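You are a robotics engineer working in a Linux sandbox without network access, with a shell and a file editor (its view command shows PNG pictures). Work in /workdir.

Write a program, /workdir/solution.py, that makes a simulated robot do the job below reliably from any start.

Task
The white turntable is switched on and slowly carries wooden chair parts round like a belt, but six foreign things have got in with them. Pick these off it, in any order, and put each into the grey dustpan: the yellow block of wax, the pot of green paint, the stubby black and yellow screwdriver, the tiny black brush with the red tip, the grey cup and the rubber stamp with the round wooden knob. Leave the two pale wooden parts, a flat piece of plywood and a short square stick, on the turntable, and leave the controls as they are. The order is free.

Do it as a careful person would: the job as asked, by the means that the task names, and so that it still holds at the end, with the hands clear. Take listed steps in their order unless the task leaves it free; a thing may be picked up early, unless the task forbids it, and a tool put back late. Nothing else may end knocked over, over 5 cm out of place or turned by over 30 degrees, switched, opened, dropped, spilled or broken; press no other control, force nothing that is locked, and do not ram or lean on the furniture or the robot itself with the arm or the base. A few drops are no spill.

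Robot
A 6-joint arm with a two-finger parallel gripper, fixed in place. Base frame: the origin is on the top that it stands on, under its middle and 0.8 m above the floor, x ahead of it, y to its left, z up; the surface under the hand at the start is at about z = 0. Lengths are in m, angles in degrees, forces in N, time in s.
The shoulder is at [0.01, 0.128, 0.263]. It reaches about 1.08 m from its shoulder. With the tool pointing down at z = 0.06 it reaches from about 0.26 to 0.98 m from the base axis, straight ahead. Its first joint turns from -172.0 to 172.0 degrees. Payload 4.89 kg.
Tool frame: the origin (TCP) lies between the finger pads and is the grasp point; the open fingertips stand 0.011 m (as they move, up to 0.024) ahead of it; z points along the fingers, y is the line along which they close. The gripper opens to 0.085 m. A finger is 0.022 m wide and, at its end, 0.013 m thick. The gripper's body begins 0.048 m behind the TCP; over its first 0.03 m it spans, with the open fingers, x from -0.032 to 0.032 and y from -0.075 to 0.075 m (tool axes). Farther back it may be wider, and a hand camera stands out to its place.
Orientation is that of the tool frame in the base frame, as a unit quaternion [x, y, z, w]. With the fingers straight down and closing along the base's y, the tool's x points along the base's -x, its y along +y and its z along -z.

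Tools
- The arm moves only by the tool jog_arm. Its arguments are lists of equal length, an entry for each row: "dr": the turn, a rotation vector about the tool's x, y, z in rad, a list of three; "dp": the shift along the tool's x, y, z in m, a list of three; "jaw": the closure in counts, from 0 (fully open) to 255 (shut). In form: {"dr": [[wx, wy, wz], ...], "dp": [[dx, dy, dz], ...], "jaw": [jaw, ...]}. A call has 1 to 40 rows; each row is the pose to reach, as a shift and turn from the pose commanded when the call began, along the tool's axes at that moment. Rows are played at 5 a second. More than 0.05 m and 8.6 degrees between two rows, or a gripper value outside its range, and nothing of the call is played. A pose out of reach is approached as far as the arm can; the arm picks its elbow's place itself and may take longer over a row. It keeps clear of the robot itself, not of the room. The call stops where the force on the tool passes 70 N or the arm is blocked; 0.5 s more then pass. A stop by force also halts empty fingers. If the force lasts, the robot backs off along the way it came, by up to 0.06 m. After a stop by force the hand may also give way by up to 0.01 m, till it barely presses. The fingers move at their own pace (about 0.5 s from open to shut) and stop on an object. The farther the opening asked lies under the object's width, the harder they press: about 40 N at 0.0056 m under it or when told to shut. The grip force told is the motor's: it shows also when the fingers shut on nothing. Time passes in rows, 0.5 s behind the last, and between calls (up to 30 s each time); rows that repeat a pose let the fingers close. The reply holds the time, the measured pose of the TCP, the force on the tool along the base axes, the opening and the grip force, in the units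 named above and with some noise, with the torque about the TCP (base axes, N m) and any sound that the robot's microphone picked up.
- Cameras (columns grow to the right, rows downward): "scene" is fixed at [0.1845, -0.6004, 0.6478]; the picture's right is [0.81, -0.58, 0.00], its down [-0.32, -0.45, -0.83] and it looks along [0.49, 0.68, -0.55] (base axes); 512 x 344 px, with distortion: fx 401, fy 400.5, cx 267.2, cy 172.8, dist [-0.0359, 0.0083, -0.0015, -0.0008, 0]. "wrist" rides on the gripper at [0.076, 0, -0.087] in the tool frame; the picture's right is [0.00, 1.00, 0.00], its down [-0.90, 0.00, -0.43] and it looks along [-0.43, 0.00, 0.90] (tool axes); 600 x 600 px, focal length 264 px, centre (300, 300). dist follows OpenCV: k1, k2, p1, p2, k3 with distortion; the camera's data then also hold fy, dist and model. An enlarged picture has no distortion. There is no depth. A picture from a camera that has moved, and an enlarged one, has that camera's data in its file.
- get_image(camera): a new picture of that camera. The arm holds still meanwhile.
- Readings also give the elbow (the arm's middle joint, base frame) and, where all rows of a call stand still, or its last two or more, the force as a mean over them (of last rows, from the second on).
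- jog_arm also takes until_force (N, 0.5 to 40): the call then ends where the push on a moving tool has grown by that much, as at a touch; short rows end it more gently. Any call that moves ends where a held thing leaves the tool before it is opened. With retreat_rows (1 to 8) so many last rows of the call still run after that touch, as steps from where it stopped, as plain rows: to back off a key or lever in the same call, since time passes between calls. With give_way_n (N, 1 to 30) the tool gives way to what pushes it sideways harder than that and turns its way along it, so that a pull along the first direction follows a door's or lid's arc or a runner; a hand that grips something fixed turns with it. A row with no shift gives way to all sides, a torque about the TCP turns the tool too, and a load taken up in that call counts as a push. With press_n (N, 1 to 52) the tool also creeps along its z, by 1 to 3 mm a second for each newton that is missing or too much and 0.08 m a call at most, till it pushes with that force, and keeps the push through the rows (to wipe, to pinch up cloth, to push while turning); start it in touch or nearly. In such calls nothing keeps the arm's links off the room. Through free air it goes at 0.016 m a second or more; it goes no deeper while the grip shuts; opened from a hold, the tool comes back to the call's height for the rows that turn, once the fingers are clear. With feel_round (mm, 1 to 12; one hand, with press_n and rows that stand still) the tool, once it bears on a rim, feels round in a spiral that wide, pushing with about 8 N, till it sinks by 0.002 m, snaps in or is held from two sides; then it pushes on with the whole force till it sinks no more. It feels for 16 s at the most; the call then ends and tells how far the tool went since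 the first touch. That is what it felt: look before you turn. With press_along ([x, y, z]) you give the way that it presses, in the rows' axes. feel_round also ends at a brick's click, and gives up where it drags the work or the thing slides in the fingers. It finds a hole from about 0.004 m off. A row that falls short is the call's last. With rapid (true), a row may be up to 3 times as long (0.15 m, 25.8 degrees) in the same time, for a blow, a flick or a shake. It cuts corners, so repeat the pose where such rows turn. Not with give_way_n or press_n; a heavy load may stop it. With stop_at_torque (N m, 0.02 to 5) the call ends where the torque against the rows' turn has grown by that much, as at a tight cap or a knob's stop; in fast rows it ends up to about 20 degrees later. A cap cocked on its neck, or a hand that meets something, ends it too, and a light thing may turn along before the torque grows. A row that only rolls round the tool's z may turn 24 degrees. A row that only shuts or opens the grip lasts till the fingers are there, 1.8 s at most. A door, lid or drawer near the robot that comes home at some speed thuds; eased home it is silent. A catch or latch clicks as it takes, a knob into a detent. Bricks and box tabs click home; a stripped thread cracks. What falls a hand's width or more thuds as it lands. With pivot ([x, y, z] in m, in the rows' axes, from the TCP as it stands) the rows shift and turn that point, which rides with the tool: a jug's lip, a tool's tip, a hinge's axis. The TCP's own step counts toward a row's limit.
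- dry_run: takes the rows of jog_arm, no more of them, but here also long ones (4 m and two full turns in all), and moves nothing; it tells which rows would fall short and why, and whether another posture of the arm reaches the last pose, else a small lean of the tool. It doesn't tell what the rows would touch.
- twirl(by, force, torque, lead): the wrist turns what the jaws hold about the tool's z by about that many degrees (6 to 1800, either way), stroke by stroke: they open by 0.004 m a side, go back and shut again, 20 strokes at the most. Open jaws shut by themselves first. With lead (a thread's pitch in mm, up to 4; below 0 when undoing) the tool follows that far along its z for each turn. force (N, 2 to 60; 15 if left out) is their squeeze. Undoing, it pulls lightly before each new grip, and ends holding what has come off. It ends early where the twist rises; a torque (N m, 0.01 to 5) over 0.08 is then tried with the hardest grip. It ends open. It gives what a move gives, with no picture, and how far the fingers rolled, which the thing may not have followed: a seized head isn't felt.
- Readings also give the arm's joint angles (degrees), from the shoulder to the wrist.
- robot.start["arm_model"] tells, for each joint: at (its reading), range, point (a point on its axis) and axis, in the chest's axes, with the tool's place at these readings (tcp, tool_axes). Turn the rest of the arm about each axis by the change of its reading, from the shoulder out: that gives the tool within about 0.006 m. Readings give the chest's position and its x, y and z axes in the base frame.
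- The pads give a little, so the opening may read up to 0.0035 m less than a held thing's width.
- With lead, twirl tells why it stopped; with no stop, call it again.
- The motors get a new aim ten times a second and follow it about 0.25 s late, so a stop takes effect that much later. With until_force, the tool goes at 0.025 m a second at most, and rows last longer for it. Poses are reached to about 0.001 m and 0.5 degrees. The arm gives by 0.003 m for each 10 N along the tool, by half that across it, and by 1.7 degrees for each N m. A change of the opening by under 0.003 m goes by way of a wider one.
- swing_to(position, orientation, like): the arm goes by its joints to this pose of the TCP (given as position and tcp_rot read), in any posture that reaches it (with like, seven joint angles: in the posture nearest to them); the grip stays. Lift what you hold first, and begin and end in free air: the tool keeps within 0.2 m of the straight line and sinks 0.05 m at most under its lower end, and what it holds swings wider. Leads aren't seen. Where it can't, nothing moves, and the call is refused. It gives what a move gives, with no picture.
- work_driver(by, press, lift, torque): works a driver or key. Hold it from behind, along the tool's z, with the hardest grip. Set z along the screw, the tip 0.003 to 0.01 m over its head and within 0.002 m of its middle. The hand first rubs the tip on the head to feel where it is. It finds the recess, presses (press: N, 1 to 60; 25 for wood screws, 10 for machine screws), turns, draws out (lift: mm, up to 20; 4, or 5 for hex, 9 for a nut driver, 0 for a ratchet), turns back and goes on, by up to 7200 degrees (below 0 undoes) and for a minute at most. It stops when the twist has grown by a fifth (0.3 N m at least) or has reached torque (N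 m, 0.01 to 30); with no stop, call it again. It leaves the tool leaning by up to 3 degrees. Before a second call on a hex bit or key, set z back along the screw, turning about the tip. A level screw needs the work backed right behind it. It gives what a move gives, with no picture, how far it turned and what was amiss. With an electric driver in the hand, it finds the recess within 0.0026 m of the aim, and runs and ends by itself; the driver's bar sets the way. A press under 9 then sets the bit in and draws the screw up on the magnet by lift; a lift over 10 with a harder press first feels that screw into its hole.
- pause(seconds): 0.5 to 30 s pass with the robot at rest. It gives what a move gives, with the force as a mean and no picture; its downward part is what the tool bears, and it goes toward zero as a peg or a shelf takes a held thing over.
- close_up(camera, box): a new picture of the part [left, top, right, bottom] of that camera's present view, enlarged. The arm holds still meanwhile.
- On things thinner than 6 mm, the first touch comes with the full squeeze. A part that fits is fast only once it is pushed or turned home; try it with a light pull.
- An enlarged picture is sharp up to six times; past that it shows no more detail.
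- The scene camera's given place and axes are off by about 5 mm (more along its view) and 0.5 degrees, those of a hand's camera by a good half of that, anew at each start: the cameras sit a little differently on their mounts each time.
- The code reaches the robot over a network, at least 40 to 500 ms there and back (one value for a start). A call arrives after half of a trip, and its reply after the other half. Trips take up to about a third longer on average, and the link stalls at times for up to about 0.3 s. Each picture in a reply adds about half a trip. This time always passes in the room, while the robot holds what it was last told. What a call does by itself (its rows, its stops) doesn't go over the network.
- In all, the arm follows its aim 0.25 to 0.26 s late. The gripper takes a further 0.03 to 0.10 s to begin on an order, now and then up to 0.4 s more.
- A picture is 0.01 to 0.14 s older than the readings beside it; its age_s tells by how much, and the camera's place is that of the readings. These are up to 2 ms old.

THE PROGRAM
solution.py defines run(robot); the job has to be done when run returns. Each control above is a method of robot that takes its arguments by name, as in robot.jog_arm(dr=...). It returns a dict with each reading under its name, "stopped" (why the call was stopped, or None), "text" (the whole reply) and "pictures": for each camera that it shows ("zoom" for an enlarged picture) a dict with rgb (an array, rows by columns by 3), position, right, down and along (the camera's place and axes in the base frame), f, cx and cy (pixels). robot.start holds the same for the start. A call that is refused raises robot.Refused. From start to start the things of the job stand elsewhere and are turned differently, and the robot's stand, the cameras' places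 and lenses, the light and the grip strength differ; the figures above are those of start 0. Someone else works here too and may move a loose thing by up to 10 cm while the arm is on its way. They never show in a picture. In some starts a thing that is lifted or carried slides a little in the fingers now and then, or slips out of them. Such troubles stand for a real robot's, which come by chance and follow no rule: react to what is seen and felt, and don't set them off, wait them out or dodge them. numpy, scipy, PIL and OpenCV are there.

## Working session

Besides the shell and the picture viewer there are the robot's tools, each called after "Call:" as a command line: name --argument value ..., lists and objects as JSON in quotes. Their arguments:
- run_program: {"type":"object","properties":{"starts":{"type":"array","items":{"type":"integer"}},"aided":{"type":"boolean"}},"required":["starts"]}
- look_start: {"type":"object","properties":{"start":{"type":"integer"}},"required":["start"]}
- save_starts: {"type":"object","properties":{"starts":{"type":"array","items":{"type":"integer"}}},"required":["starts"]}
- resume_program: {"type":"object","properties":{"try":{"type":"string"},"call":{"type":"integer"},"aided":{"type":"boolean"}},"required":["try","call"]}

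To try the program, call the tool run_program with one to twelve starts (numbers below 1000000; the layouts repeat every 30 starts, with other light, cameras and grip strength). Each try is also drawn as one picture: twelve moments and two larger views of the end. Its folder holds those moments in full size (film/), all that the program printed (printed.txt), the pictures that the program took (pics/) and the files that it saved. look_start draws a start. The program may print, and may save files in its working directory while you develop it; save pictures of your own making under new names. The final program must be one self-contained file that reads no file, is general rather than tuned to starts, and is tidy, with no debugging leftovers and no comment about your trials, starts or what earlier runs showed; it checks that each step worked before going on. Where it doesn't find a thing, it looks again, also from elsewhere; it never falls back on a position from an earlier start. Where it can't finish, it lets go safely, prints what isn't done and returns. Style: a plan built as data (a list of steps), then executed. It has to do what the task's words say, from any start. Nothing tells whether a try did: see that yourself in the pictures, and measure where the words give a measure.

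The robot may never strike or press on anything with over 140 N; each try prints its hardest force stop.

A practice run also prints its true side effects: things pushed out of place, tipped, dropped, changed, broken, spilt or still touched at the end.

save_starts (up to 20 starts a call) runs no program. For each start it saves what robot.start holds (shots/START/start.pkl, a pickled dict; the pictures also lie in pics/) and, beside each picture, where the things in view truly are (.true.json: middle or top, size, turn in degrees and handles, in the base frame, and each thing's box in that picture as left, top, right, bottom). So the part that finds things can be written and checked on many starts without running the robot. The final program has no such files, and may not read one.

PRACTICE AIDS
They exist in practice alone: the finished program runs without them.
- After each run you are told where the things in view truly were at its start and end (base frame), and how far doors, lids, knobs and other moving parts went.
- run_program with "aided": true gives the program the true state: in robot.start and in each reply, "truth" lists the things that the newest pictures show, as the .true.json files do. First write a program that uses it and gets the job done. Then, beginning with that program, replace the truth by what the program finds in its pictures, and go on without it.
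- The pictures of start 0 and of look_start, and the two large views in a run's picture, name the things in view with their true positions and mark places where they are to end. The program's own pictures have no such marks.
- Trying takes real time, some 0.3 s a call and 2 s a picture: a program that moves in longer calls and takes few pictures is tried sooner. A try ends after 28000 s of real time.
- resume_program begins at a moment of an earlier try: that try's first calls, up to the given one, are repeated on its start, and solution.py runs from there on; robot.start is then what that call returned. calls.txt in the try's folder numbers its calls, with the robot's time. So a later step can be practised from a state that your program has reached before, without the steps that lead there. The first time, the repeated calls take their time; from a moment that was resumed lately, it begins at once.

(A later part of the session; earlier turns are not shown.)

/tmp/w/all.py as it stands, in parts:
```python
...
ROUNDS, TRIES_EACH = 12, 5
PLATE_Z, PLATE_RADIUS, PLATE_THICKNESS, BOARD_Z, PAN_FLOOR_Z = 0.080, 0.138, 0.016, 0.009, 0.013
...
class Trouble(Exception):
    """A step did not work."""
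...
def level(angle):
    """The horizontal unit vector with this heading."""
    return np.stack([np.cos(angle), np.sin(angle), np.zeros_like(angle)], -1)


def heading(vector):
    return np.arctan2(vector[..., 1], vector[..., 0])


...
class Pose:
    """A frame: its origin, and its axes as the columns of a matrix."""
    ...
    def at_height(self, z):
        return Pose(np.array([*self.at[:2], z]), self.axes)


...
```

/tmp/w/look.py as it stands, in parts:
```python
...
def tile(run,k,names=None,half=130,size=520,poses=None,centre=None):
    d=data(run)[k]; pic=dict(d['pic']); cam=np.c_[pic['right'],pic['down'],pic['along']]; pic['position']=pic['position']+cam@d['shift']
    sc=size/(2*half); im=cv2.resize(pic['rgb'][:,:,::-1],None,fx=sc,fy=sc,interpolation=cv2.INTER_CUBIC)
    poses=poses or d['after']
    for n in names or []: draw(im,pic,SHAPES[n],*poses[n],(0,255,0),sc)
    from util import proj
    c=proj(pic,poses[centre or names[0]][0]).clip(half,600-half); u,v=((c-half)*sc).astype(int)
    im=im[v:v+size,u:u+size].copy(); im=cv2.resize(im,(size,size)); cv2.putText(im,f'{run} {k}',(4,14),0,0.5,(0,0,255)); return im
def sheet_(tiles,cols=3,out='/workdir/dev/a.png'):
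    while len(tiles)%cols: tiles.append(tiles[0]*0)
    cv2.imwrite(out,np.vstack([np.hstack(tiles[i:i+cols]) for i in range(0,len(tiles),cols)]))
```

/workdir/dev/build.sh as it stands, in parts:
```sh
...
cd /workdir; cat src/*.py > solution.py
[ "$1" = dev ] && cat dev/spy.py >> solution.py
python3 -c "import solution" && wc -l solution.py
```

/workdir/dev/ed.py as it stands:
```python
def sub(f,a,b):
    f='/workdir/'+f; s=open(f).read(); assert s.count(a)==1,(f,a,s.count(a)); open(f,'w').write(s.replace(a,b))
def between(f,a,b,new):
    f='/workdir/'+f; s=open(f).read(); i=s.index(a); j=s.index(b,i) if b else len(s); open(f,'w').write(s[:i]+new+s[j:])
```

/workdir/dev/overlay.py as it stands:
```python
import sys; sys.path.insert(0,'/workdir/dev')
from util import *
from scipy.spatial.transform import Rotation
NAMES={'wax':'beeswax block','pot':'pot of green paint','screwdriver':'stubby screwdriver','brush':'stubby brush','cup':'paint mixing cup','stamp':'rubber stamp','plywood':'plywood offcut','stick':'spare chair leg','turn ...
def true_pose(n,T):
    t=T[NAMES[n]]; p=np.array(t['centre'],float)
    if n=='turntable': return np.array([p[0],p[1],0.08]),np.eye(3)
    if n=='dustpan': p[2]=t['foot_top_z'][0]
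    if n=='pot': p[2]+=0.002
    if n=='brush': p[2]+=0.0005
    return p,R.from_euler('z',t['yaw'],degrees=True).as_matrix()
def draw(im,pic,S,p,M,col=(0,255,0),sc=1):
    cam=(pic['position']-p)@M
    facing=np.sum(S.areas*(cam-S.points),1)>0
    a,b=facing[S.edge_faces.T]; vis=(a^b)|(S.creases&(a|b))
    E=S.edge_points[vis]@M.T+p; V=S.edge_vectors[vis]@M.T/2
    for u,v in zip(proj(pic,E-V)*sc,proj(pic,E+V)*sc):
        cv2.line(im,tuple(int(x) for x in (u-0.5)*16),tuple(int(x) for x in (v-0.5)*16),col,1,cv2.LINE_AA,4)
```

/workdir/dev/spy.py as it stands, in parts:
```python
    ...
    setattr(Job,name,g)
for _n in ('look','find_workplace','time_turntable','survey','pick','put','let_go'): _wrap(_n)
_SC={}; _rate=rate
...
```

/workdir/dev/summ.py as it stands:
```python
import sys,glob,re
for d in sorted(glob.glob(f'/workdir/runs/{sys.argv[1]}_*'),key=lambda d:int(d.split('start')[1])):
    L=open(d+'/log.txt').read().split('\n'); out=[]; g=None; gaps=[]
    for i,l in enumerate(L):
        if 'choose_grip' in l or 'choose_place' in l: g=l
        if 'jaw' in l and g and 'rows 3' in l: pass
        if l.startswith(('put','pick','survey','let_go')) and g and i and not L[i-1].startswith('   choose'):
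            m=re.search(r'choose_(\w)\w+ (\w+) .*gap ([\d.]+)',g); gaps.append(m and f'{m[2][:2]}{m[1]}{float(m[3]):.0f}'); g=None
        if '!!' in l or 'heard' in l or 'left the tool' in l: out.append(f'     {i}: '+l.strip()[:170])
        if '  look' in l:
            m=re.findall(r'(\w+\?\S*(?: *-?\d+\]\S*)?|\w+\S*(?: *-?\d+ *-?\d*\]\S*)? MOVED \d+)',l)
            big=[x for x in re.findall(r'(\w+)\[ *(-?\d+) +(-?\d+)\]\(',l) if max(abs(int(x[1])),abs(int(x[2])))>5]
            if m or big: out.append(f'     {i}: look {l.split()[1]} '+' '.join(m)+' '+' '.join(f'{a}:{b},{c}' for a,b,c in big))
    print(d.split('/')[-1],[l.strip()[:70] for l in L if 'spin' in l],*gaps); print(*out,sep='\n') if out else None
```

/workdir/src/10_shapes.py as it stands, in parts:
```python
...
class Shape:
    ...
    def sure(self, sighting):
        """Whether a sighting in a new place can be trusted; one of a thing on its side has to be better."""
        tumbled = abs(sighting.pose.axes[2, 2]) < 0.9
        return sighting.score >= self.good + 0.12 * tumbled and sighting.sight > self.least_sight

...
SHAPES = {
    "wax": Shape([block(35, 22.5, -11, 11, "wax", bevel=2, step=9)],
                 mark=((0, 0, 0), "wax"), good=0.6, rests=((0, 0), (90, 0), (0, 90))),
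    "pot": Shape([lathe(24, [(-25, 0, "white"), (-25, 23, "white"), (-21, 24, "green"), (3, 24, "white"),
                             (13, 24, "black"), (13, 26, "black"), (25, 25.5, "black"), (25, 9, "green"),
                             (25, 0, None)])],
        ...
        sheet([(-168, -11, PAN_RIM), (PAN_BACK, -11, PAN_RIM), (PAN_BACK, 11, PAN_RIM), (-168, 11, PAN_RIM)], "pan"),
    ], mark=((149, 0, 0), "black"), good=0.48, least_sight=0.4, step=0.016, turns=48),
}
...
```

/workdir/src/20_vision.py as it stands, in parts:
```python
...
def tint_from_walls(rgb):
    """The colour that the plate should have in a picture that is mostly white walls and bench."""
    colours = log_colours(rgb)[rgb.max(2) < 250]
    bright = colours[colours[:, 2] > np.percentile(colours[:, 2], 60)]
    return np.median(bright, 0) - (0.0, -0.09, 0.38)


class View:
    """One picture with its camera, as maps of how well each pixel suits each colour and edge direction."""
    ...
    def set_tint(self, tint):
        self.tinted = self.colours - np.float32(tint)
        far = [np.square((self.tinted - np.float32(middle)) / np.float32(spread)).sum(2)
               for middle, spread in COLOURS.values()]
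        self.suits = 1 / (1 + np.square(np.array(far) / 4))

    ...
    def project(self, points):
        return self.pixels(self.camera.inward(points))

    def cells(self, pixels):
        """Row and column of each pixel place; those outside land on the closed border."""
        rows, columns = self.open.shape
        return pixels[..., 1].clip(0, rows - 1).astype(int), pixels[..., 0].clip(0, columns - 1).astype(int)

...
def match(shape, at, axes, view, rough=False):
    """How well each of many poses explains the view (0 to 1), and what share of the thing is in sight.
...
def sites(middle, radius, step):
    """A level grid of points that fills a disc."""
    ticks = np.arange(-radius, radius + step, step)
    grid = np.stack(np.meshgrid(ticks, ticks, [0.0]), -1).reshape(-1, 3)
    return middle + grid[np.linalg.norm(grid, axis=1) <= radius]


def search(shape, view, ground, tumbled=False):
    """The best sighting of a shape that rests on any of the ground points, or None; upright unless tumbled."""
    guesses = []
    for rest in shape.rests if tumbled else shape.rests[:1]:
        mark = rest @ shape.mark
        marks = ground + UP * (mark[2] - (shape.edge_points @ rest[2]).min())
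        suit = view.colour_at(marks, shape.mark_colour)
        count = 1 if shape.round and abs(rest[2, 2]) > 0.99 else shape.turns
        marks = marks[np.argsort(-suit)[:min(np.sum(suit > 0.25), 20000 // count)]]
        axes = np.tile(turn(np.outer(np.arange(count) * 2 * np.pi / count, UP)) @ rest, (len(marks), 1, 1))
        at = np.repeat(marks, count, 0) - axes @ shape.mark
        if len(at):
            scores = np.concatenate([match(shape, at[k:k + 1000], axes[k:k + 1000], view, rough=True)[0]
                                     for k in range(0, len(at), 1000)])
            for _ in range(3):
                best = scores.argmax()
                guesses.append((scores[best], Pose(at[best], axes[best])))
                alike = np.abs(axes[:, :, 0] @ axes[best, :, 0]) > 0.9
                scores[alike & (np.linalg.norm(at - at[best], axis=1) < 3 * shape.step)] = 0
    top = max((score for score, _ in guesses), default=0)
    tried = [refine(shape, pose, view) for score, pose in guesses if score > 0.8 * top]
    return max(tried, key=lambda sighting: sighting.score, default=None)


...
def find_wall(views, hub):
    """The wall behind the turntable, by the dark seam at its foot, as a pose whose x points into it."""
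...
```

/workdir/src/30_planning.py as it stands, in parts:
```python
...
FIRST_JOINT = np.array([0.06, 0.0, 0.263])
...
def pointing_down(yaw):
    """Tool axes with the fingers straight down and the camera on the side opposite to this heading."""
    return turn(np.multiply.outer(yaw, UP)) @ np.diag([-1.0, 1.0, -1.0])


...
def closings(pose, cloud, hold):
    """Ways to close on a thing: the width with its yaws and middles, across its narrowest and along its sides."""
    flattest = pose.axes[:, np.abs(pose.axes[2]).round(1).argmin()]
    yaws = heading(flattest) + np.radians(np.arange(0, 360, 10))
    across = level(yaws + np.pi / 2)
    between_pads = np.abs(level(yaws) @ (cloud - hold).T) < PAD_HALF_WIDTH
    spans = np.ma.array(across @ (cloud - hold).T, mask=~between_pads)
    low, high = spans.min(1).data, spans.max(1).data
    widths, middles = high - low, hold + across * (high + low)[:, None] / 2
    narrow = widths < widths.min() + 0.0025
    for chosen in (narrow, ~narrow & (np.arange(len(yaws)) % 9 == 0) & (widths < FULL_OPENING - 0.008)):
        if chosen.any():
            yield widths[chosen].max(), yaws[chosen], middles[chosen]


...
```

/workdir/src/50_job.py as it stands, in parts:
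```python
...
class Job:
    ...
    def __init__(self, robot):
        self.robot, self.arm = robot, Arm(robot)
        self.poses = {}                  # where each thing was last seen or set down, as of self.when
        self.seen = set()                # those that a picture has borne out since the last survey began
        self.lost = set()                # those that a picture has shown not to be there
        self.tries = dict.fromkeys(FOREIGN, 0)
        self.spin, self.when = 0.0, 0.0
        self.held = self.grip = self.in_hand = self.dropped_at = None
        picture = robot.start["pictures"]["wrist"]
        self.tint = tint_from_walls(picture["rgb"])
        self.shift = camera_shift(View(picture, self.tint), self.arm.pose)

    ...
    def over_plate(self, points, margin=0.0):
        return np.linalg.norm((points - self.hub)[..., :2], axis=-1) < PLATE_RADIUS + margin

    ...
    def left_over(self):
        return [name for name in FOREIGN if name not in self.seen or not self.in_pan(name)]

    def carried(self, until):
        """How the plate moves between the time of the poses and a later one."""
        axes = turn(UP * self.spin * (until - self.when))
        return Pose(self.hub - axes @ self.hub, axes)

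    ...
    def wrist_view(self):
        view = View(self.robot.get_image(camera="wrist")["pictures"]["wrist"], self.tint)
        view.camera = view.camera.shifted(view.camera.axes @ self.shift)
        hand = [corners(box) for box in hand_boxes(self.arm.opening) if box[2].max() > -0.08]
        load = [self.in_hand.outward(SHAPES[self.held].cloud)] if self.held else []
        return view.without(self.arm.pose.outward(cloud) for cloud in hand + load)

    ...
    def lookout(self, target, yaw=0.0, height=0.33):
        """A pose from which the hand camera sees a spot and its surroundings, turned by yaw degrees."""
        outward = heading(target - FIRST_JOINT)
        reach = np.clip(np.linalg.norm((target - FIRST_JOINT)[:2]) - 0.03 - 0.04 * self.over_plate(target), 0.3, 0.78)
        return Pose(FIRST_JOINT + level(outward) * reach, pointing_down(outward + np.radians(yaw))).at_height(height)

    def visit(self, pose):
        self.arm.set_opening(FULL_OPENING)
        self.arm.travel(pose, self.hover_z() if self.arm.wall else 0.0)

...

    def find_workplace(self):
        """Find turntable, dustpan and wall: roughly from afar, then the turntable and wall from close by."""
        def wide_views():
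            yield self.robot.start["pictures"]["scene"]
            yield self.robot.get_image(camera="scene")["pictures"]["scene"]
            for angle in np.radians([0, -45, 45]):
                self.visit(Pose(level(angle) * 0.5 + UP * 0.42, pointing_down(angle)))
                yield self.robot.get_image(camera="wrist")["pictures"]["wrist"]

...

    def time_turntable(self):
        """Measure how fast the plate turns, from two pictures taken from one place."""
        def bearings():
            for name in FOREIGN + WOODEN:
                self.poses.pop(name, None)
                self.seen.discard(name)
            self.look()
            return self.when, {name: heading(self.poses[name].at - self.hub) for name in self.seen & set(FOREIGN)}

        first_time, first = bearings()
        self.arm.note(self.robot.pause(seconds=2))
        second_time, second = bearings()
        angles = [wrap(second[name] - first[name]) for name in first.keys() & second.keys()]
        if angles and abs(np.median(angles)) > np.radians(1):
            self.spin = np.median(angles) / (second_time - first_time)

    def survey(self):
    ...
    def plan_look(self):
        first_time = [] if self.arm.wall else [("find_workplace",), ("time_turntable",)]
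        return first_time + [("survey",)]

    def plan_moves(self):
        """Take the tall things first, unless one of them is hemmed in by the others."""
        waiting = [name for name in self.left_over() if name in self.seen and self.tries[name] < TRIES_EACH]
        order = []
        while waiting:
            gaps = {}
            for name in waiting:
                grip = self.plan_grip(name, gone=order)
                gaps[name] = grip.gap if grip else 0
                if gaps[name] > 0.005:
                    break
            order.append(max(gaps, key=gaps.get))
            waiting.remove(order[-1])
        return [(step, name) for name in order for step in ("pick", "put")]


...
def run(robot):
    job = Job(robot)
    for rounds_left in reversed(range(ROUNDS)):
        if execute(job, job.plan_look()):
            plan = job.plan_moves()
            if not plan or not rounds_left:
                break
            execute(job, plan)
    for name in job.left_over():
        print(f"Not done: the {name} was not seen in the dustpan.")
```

```bash
cd /workdir && python3 dev/summ.py 015 | cut -c1-200 | grep -v "look [0-2] dustpan" | head -40; head -42 runs/015_start76/log.txt | cut -c1-220; cat /tmp/p0; cd dev; python3 - <<'E'
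from look import *
sheet_([cv2.resize(cv2.imread(f)[:, :, :],(512,512) if 'wrist' in f else (512,344)) if 'wrist' in f else np.pad(cv2.imread(f),((84,84),(0,0),(0,0))) for f in sorted(glob.glob('/workdir/runs/015_start76/film/*'))[:1]+sorted(glob.glob('/workdir/runs/015_start76/pics/*wrist.png'))[3:5]])
E
```

```text
015_start70 ['spin 0.0 hub [ 0.82 -0.01  0.08] wall -45.0 -0.186 shift [1.55 2.1  1.'] stg9 stp9 cug9 cup9 pog9 pop9 scg9 scp9 wag9 wap9 brg9 brp9
     128: look 16 dustpan?[ cup?[ pot?[ brush?[ 
015_start72 ['spin 0.0 hub [ 0.82  -0.012  0.08 ] wall -44.0 -0.174 shift [ 1.55 -2.'] stg9 stp9 cug9 cup9 pog9 pop9 scg9 scp9 wag9 wap8 brg9 brg7 brp9
     117: !! pick Trouble('the brush slipped out of the fingers')
     119: call 78 t 207.4 rows 3 jaw 255 [0.9037, 0.0183, 0.1429] 0.0 27.2 stopped in row 1: the held thing left the tool; the commanded pose is
     122: look 15 pot?[0 1] brush[ 0 -1](0.70) MOVED 8 
     147: look 19 dustpan?[-1  0] pot?[-1  0] 
015_start74 ['spin 0.0 hub [ 0.857 -0.045  0.08 ] wall -45.0 -0.178 shift [-2.25 -3.'] stg9 stp9 cug9 cup9 pog9 pop9 scg9 scp9 wag9 wap9 brg9 brp9
     128: look 16 dustpan?[1 0] cup?[4 1] pot?[5 0] screwdriver?[2 2] brush?[-3 -1] 
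015_start75 ['spin 0.0 hub [ 0.823 -0.012  0.08 ] wall -45.0 -0.178 shift [-3.5   0.'] stg9 stp9 cug9 cup9 pog9 pop9 scg9 scp9 wag9 wap9 brg9 brp9
     10: look 3 dustpan?[-282  -32] 
     12: look 4 dustpan?[-282  -32] 
     14: look 5 dustpan[2 2](0.75) MOVED 286 
     132: look 18 dustpan?[ cup?[1 1] pot?[1 1] screwdriver?[0 1] wax?[-2  2] brush?[0 1] 
015_start76 ['spin 0.0 hub [ 0.857 -0.047  0.08 ] wall -45.0 -0.186 shift [ 2.8   2.'] stg9 None
     10: look 3 dustpan?[-404  -25] 
     12: look 4 dustpan?[-404  -25] 
     14: look 5 dustpan[-509   87](0.52) MOVED 153 dustpan:-509,87
     35: !! put Trouble('there is no room for the stamp in the dustpan')
     43: look 7 dustpan?[-509   87] 
     45: !! survey Trouble('the arm did not get where it was sent (out of reach)')
     49: !! survey Trouble('the arm did not get where it was sent (out of reach)')
     53: !! survey Trouble('the arm did not get where it was sent (out of reach)')
     57: look 8 dustpan?[-509   87] 
     59: !! survey Trouble('the arm did not get where it was sent (out of reach)')
     63: !! survey Trouble('the arm did not get where it was sent (out of reach)')
     67: !! survey Trouble('the arm did not get where it was sent (out of reach)')
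     71: !! survey Trouble('the arm did not get where it was sent (out of reach)')
     75: look 9 dustpan?[-509   87] 
     77: !! survey Trouble('the arm did not get where it was sent (out of reach)')
     81: !! survey Trouble('the arm did not get where it was sent (out of reach)')
     85: !! survey Trouble('the arm did not get where it was sent (out of reach)')
     89: !! survey Trouble('the arm did not get where it was sent (out of reach)')
015_start77 ['spin 0.0 hub [ 0.857 -0.049  0.08 ] wall -45.0 -0.188 shift [-2.4   2.'] stg9 stp9 cug9 cup9 pog9 pop9 scg9 scp9 wag9 wap9 brg8 brp9
     128: look 16 dustpan?[1 0] cup?[0 0] 
015_start78 ['spin 0.0 hub [ 0.891 -0.083  0.08 ] wall -45.0 -0.198 shift [ 4.5  -0.'] stg9 stp9 cug9 cup9 pog9 pop9 scg9 scp9 wag9 wap9 brg9 brp9
     10: look 3 dustpan[-2 -2](0.81) MOVED 16 
     128: look 16 dustpan?[-2 -2] stamp?[0 1] cup?[-1 -1] pot?[-1 -3] screwdriver?[-1 -4] brush?[ 
015_start79 ['spin 0.0 hub [ 0.844 -0.018  0.08 ] wall -46.0 -0.17 shift [ 2.5  -0.8'] stg9 stp9 cug9 cup9 pog9 pop9 scg9 scp9 wag9 wap9 brg9 brp8
     38: look 6 cup[0 0](0.83) MOVED 69 
find_workplace
   call 1 t 10.0 rows 22 jaw 0 [0.7838, -0.0477, 0.3503] 0.0854 0.1 
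time_turntable
  look 0 cpu 1.7 dustpan?[-404  -25](0.58) stamp[1 0](0.67) cup[0 0](0.79) pot[1 0](0.70) screwdriver[0 1](0.74) wax[ 0 -1](0.88) brush[-1  2](0.73) plywood[ 1 -1](0.89) stick[0 0](0.85)
  look 1 cpu 1.8 dustpan?[-404  -25] stamp[ 0 -1](0.68) cup[0 0](0.79) pot[1 0](0.68) screwdriver[0 1](0.74) wax[ 0 -1](0.88) brush[-1  2](0.72) plywood[ 1 -1](0.89) stick[0 0](0.85)
  spin 0.0 hub [ 0.857 -0.047  0.08 ] wall -45.0 -0.186 shift [ 2.8   2.1  -0.15]
survey
   call 6 t 23.9 rows 3 jaw 0 [0.786, -0.0435, 0.3297] 0.0854 0.1 
  look 2 cpu 0.7 dustpan?[-404  -25] stamp[0 0](0.67) cup[0 0](0.80) pot[2 0](0.68) screwdriver[0 1](0.74) wax[ 1 -1](0.89) brush[0 2](0.74) plywood[2 0](0.91) stick[0 0](0.87)
   call 8 t 32.2 rows 29 jaw 0 [0.1918, -0.2702, 0.3298] 0.0854 0.0 
  look 3 cpu 0.5 dustpan?[-404  -25] stamp[0 0] cup[0 0] pot[2 0] screwdriver[0 1] wax[ 1 -1] brush[0 2] plywood stick
   call 10 t 40.1 rows 29 jaw 0 [0.7856, -0.0421, 0.33] 0.0854 0.1 
  look 4 cpu 1.1 dustpan?[-404  -25] stamp[ 0 -2](0.69) cup[-1 -2](0.76) pot[ 0 -2](0.76) screwdriver[-1 -1](0.79) wax[-2 -3](0.91) brush[-2 -1](0.75) plywood[ 0 -2](0.92) stick[-1 -2](0.91)
   call 12 t 48.5 rows 29 jaw 0 [0.1908, -0.2714, 0.3293] 0.0854 0.0 
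  look 5 cpu 3.5 dustpan[-509   87](0.52) MOVED 153 stamp[ 0 -2] cup[-1 -2] pot[ 0 -2] screwdriver[-1 -1] wax[-2 -3] brush[-2 -1] plywood stick
   choose_grip stamp at [ 0.752 -0.027  0.147] lean [-0.  0.  0.] twist 95 w 34 open 56 gap 9.0 cpu 0.2
   choose_grip cup at [0.871 0.032 0.122] lean [-0.  0.  0.] twist 91 w 60 open 82 gap 9.0 cpu 0.2
   choose_grip pot at [ 0.855 -0.139  0.125] lean [-0.  0.  0.] twist 99 w 52 open 74 gap 9.0 cpu 0.1
   choose_grip screwdriver at [ 0.95  -0.088  0.105] lean [-0.  0.  0.] twist 29 w 34 open 56 gap 9.0 cpu 0.3
   choose_grip wax at [ 0.777 -0.092  0.106] lean [-0.  0.  0.] twist 44 w 45 open 67 gap 9.0 cpu 0.6
   choose_grip brush at [ 0.949 -0.005  0.104] lean [-0.  0.  0.] twist 113 w 8 open 26 gap 9.0 cpu 1.3
pick stamp
   choose_grip stamp at [ 0.752 -0.027  0.147] lean [-0.  0.  0.] twist 95 w 34 open 56 gap 9.0 cpu 0.2
   call 14 t 62.9 rows 28 jaw 0 [0.7512, -0.0263, 0.2116] 0.0854 0.0 
  look 6 cpu 1.7 dustpan[-509   87] stamp[ 0 -1](0.67) cup[-1 -2] pot[ 0 -3](0.73) screwdriver[-2 -1](0.69) wax[-1 -3](0.89) brush[-2 -1](0.80) plywood[ 0 -2](0.85) stick[-1 -2](0.87)
   choose_grip stamp at [ 0.752 -0.026  0.147] lean [-0.  0.  0.] twist 91 w 34 open 56 gap 9.0 cpu 0.2
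   call 16 t 67.1 rows 3 jaw 88 [0.753, -0.0269, 0.2112] 0.0562 0.0 
   call 17 t 71.6 rows 18 jaw 88 [0.7511, -0.0254, 0.1477] 0.0562 0.1 
   call 18 t 73.8 rows 3 jaw 183 [0.7511, -0.0254, 0.1481] 0.0312 17.8 
   call 19 t 76.0 rows 6 jaw 183 [0.7512, -0.0251, 0.2267] 0.0312 17.4 
put stamp
   choose_place stamp None cpu 0.0
   choose_place stamp None cpu 0.0
   choose_place stamp None cpu 0.0
   choose_place stamp None cpu 0.0
  !! put Trouble('there is no room for the stamp in the dustpan')
let_go
   call 21 t 79.7 rows 5 jaw 183 [0.7513, -0.025, 0.2275] 0.0312 17.3 
   call 22 t 85.2 rows 23 jaw 183 [0.7514, -0.0257, 0.148] 0.0312 17.6 stopped in row 22: the force on the tool changed by as much as was ask
   call 23 t 86.9 rows 3 jaw 88 [0.7509, -0.026, 0.1482] 0.0558 0.1 
   call 24 t 88.8 rows 5 jaw 88 [0.7506, -0.0252, 0.2096] 0.0558 0.1 
surveyTraceback (most recent call last):
  File "<stdin>", line 2, in <module>
  File "/workdir/dev/look.py", line 24, in sheet_
    cv2.imwrite(out,np.vstack([np.hstack(tiles[i:i+cols]) for i in range(0,len(tiles),cols)]))
                               ~~~~~~~~~^^^^^^^^^^^^^^^^^
    return _nx.concatenate(arrs, 1, dtype=dtype, casting=casting)
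           ~~~~~~~~~~~~~~~^^^^^^^^^^^^^^^^^^^^^^^^^^^^^^^^^^^^^^^
ValueError: all the input array dimensions except for the concatenation axis must match exactly, but along dimension 0, the array at index 0 has size 568 and the array at index 1 has size 512
```

```bash
cd /workdir/dev; cat /tmp/p0; python3 - <<'E'
from look import *
t=[]
for run in ('015_start76','015_start79'):
    fs=sorted(glob.glob(f'/workdir/runs/{run}/pics/*.png')); print([f.split('/')[-1] for f in fs[:4]])
    t.append(cv2.resize(np.pad(cv2.imread(fs[0]),((84,84),(0,0),(0,0))),(520,520)))
    t.append(tile(run,0,['turntable','dustpan'],half=300))
    t.append(tile(run,2,['turntable'],half=180))
sheet_(t)
E
```

```text
b 1 393s 7 0:br4 6:br6 7:br4 10:br6 17:br7 21:br5 29:br6
['000_scene.png', '000_wrist.png', '003_wrist.png', '004_wrist.png']
['000_scene.png', '000_wrist.png', '003_wrist.png', '004_wrist.png']
```

View /workdir/dev/a.png

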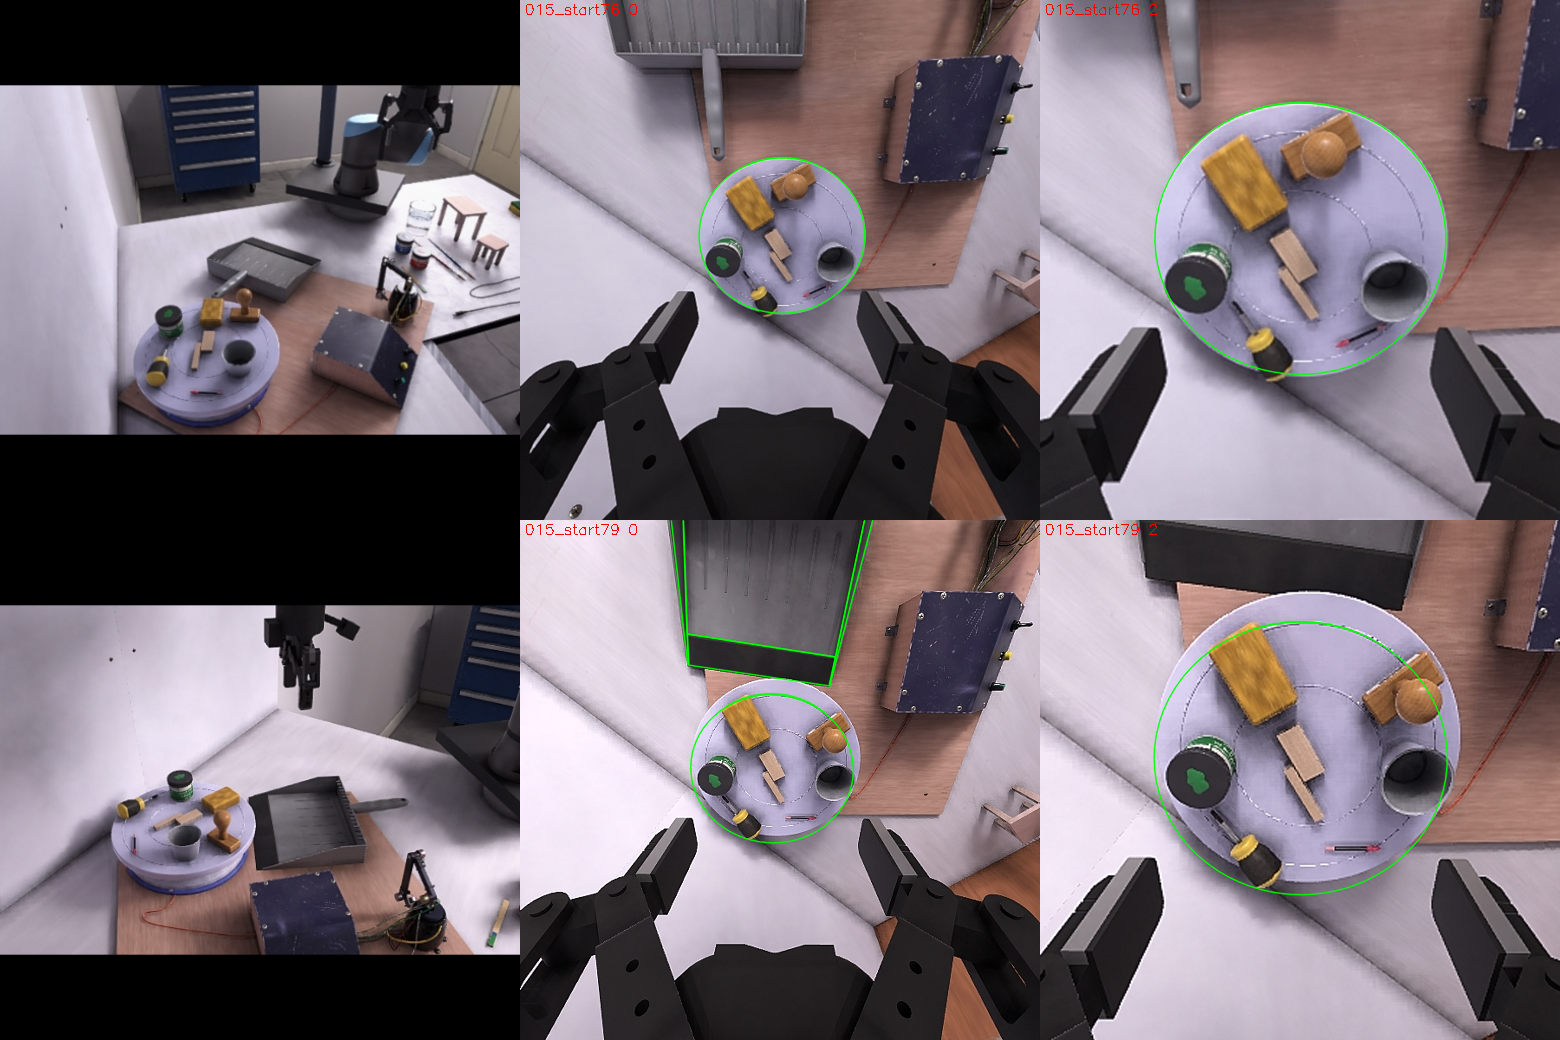

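```bash
cd /workdir && python3 - <<'E'
import sys; sys.path.insert(0,'dev')
from ed import *
J='src/50_job.py'
between(J,'    def find_workplace','    def time_turntable','''    def overviews(self, towards):
        """Go to high places over the bench in turn, beginning with this heading, and give each one's heading."""
        for angle in towards + np.radians([0, -40, 40]):
            self.visit(Pose(FIRST_JOINT + level(angle) * 0.47, pointing_down(angle)).at_height(0.42))
            yield angle

    def find_turntable(self):
        """Find the turntable roughly from afar, then it and the wall behind it from close by."""
        shape = SHAPES["turntable"]
        for camera in itertools.chain(["scene"], ("wrist" for _ in self.overviews(0.0))):
            picture = self.robot.get_image(camera=camera)["pictures"][camera]
            wide = View(picture, tint_from_walls(picture["rgb"]))
            rough = search(shape, wide, bench(PLATE_Z - PLATE_THICKNESS, shape.step))
            if not rough or rough.score < shape.good:
                continue
            self.visit(self.lookout(rough.pose.at, height=0.35))
            view = self.wrist_view()
            tint = np.median(view.colours[view.cells(view.project(sites(rough.pose.at, 0.12, 0.004)))], 0)
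            view.set_tint(tint)
            spots = sites(rough.pose.at, 0.06, 0.002)
            scores = match(shape, spots, np.tile(np.eye(3), (len(spots), 1, 1)), view)[0]
            if scores.max() >= shape.good:
                self.tint, self.poses["turntable"] = tint, Pose(spots[scores.argmax()], np.eye(3))
                self.arm.wall = find_wall([wide, view], self.hub)
                return
        raise Trouble("the turntable was not found")

    def find_dustpan(self):
        shape = SHAPES["dustpan"]
        for _ in self.overviews(heading(self.hub - FIRST_JOINT)):
            found = search(shape, self.wrist_view(), bench(BOARD_Z, shape.step))
            if found and shape.sure(found):
                self.poses["dustpan"] = found.pose
                self.lost.discard("dustpan")
                return
        raise Trouble("the dustpan was not found")

''')
sub(J,'''        first_time, first = bearings()
''','''        self.visit(self.lookout(self.hub))
        first_time, first = bearings()
''')
sub(J,'''        if angles and abs(np.median(angles)) > np.radians(1):
            self.spin = np.median(angles) / (second_time - first_time)
''','''        turning = angles and abs(np.median(angles)) > np.radians(1)
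        self.spin = np.median(angles) / (second_time - first_time) if turning else 0.0
''')
sub(J,'''        self.spin, self.when = 0.0, 0.0
        self.held = self.grip = self.in_hand = self.dropped_at = None
''','''        self.spin, self.when = None, 0.0
        self.held = self.grip = self.in_hand = None
''')
sub(J,'self.spin * (until','(self.spin or 0.0) * (until')
sub(J,'''        self.lost = set()                # those that a picture has shown not to be there''','''        self.lost = {"dustpan"}          # those that have yet to be found, or found again''')
sub(J,'''        first_time = [] if self.arm.wall else [("find_workplace",), ("time_turntable",)]
        return first_time + [("survey",)]
''','''        needed = {"find_turntable": "turntable" not in self.poses, "find_dustpan": "dustpan" in self.lost,
                  "time_turntable": self.spin is None, "survey": True}
        return [(step,) for step in needed if needed[step]]
''')
sub(J,''' - 0.03 - 0.04 * self.over_plate(target), 0.3, 0.78)''',''' - (0.07 if target[2] > 0.05 else 0.03), 0.33, 0.78)''')
sub(J,'''        waiting = [name for name in self.left_over() if name in self.seen and self.tries[name] < TRIES_EACH]
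''','''        waiting = [name for name in self.left_over() if self.seen >= {name, "dustpan"} and self.tries[name] < TRIES_EACH]
''')
sub(J,'''            plan = job.plan_moves()
            if not plan or not rounds_left:
                break
''','''            plan = job.plan_moves()
            if not rounds_left or not (plan or "dustpan" in job.lost):
                break
''')
sub('src/20_vision.py','''def search(shape''','''def bench(z, step):
    """A grid of points at this height that covers the arm's reach, less its own stand."""
    grid = sites(np.array([0.5, 0, z]), 0.8, step)
    return grid[np.hypot(grid[:, 0], grid[:, 1]) > 0.27]


def search(shape''')
sub('src/10_shapes.py','good=0.48, least_sight=0.4','good=0.58, least_sight=0.4')
sub('src/30_planning.py','widths.min() + 0.0025','widths.min() + 0.0012')
sub('dev/spy.py',"'find_workplace',","'find_turntable','find_dustpan',")
sub('dev/summ.py',"""m=re.findall(r'(\\w+\\?\\S*(?: *-?\\d+\\]\\S*)?|\\w+""","""m=re.findall(r'(\\w+\\?\\[[^]]*\\]\\(\\S*|\\w+""")
E
cat /tmp/p0; dev/build.sh dev
```

```text
b 1 393s 7 0:br4 6:br6 7:br4 10:br6 17:br7 21:br5 29:br6
1210 solution.py
```

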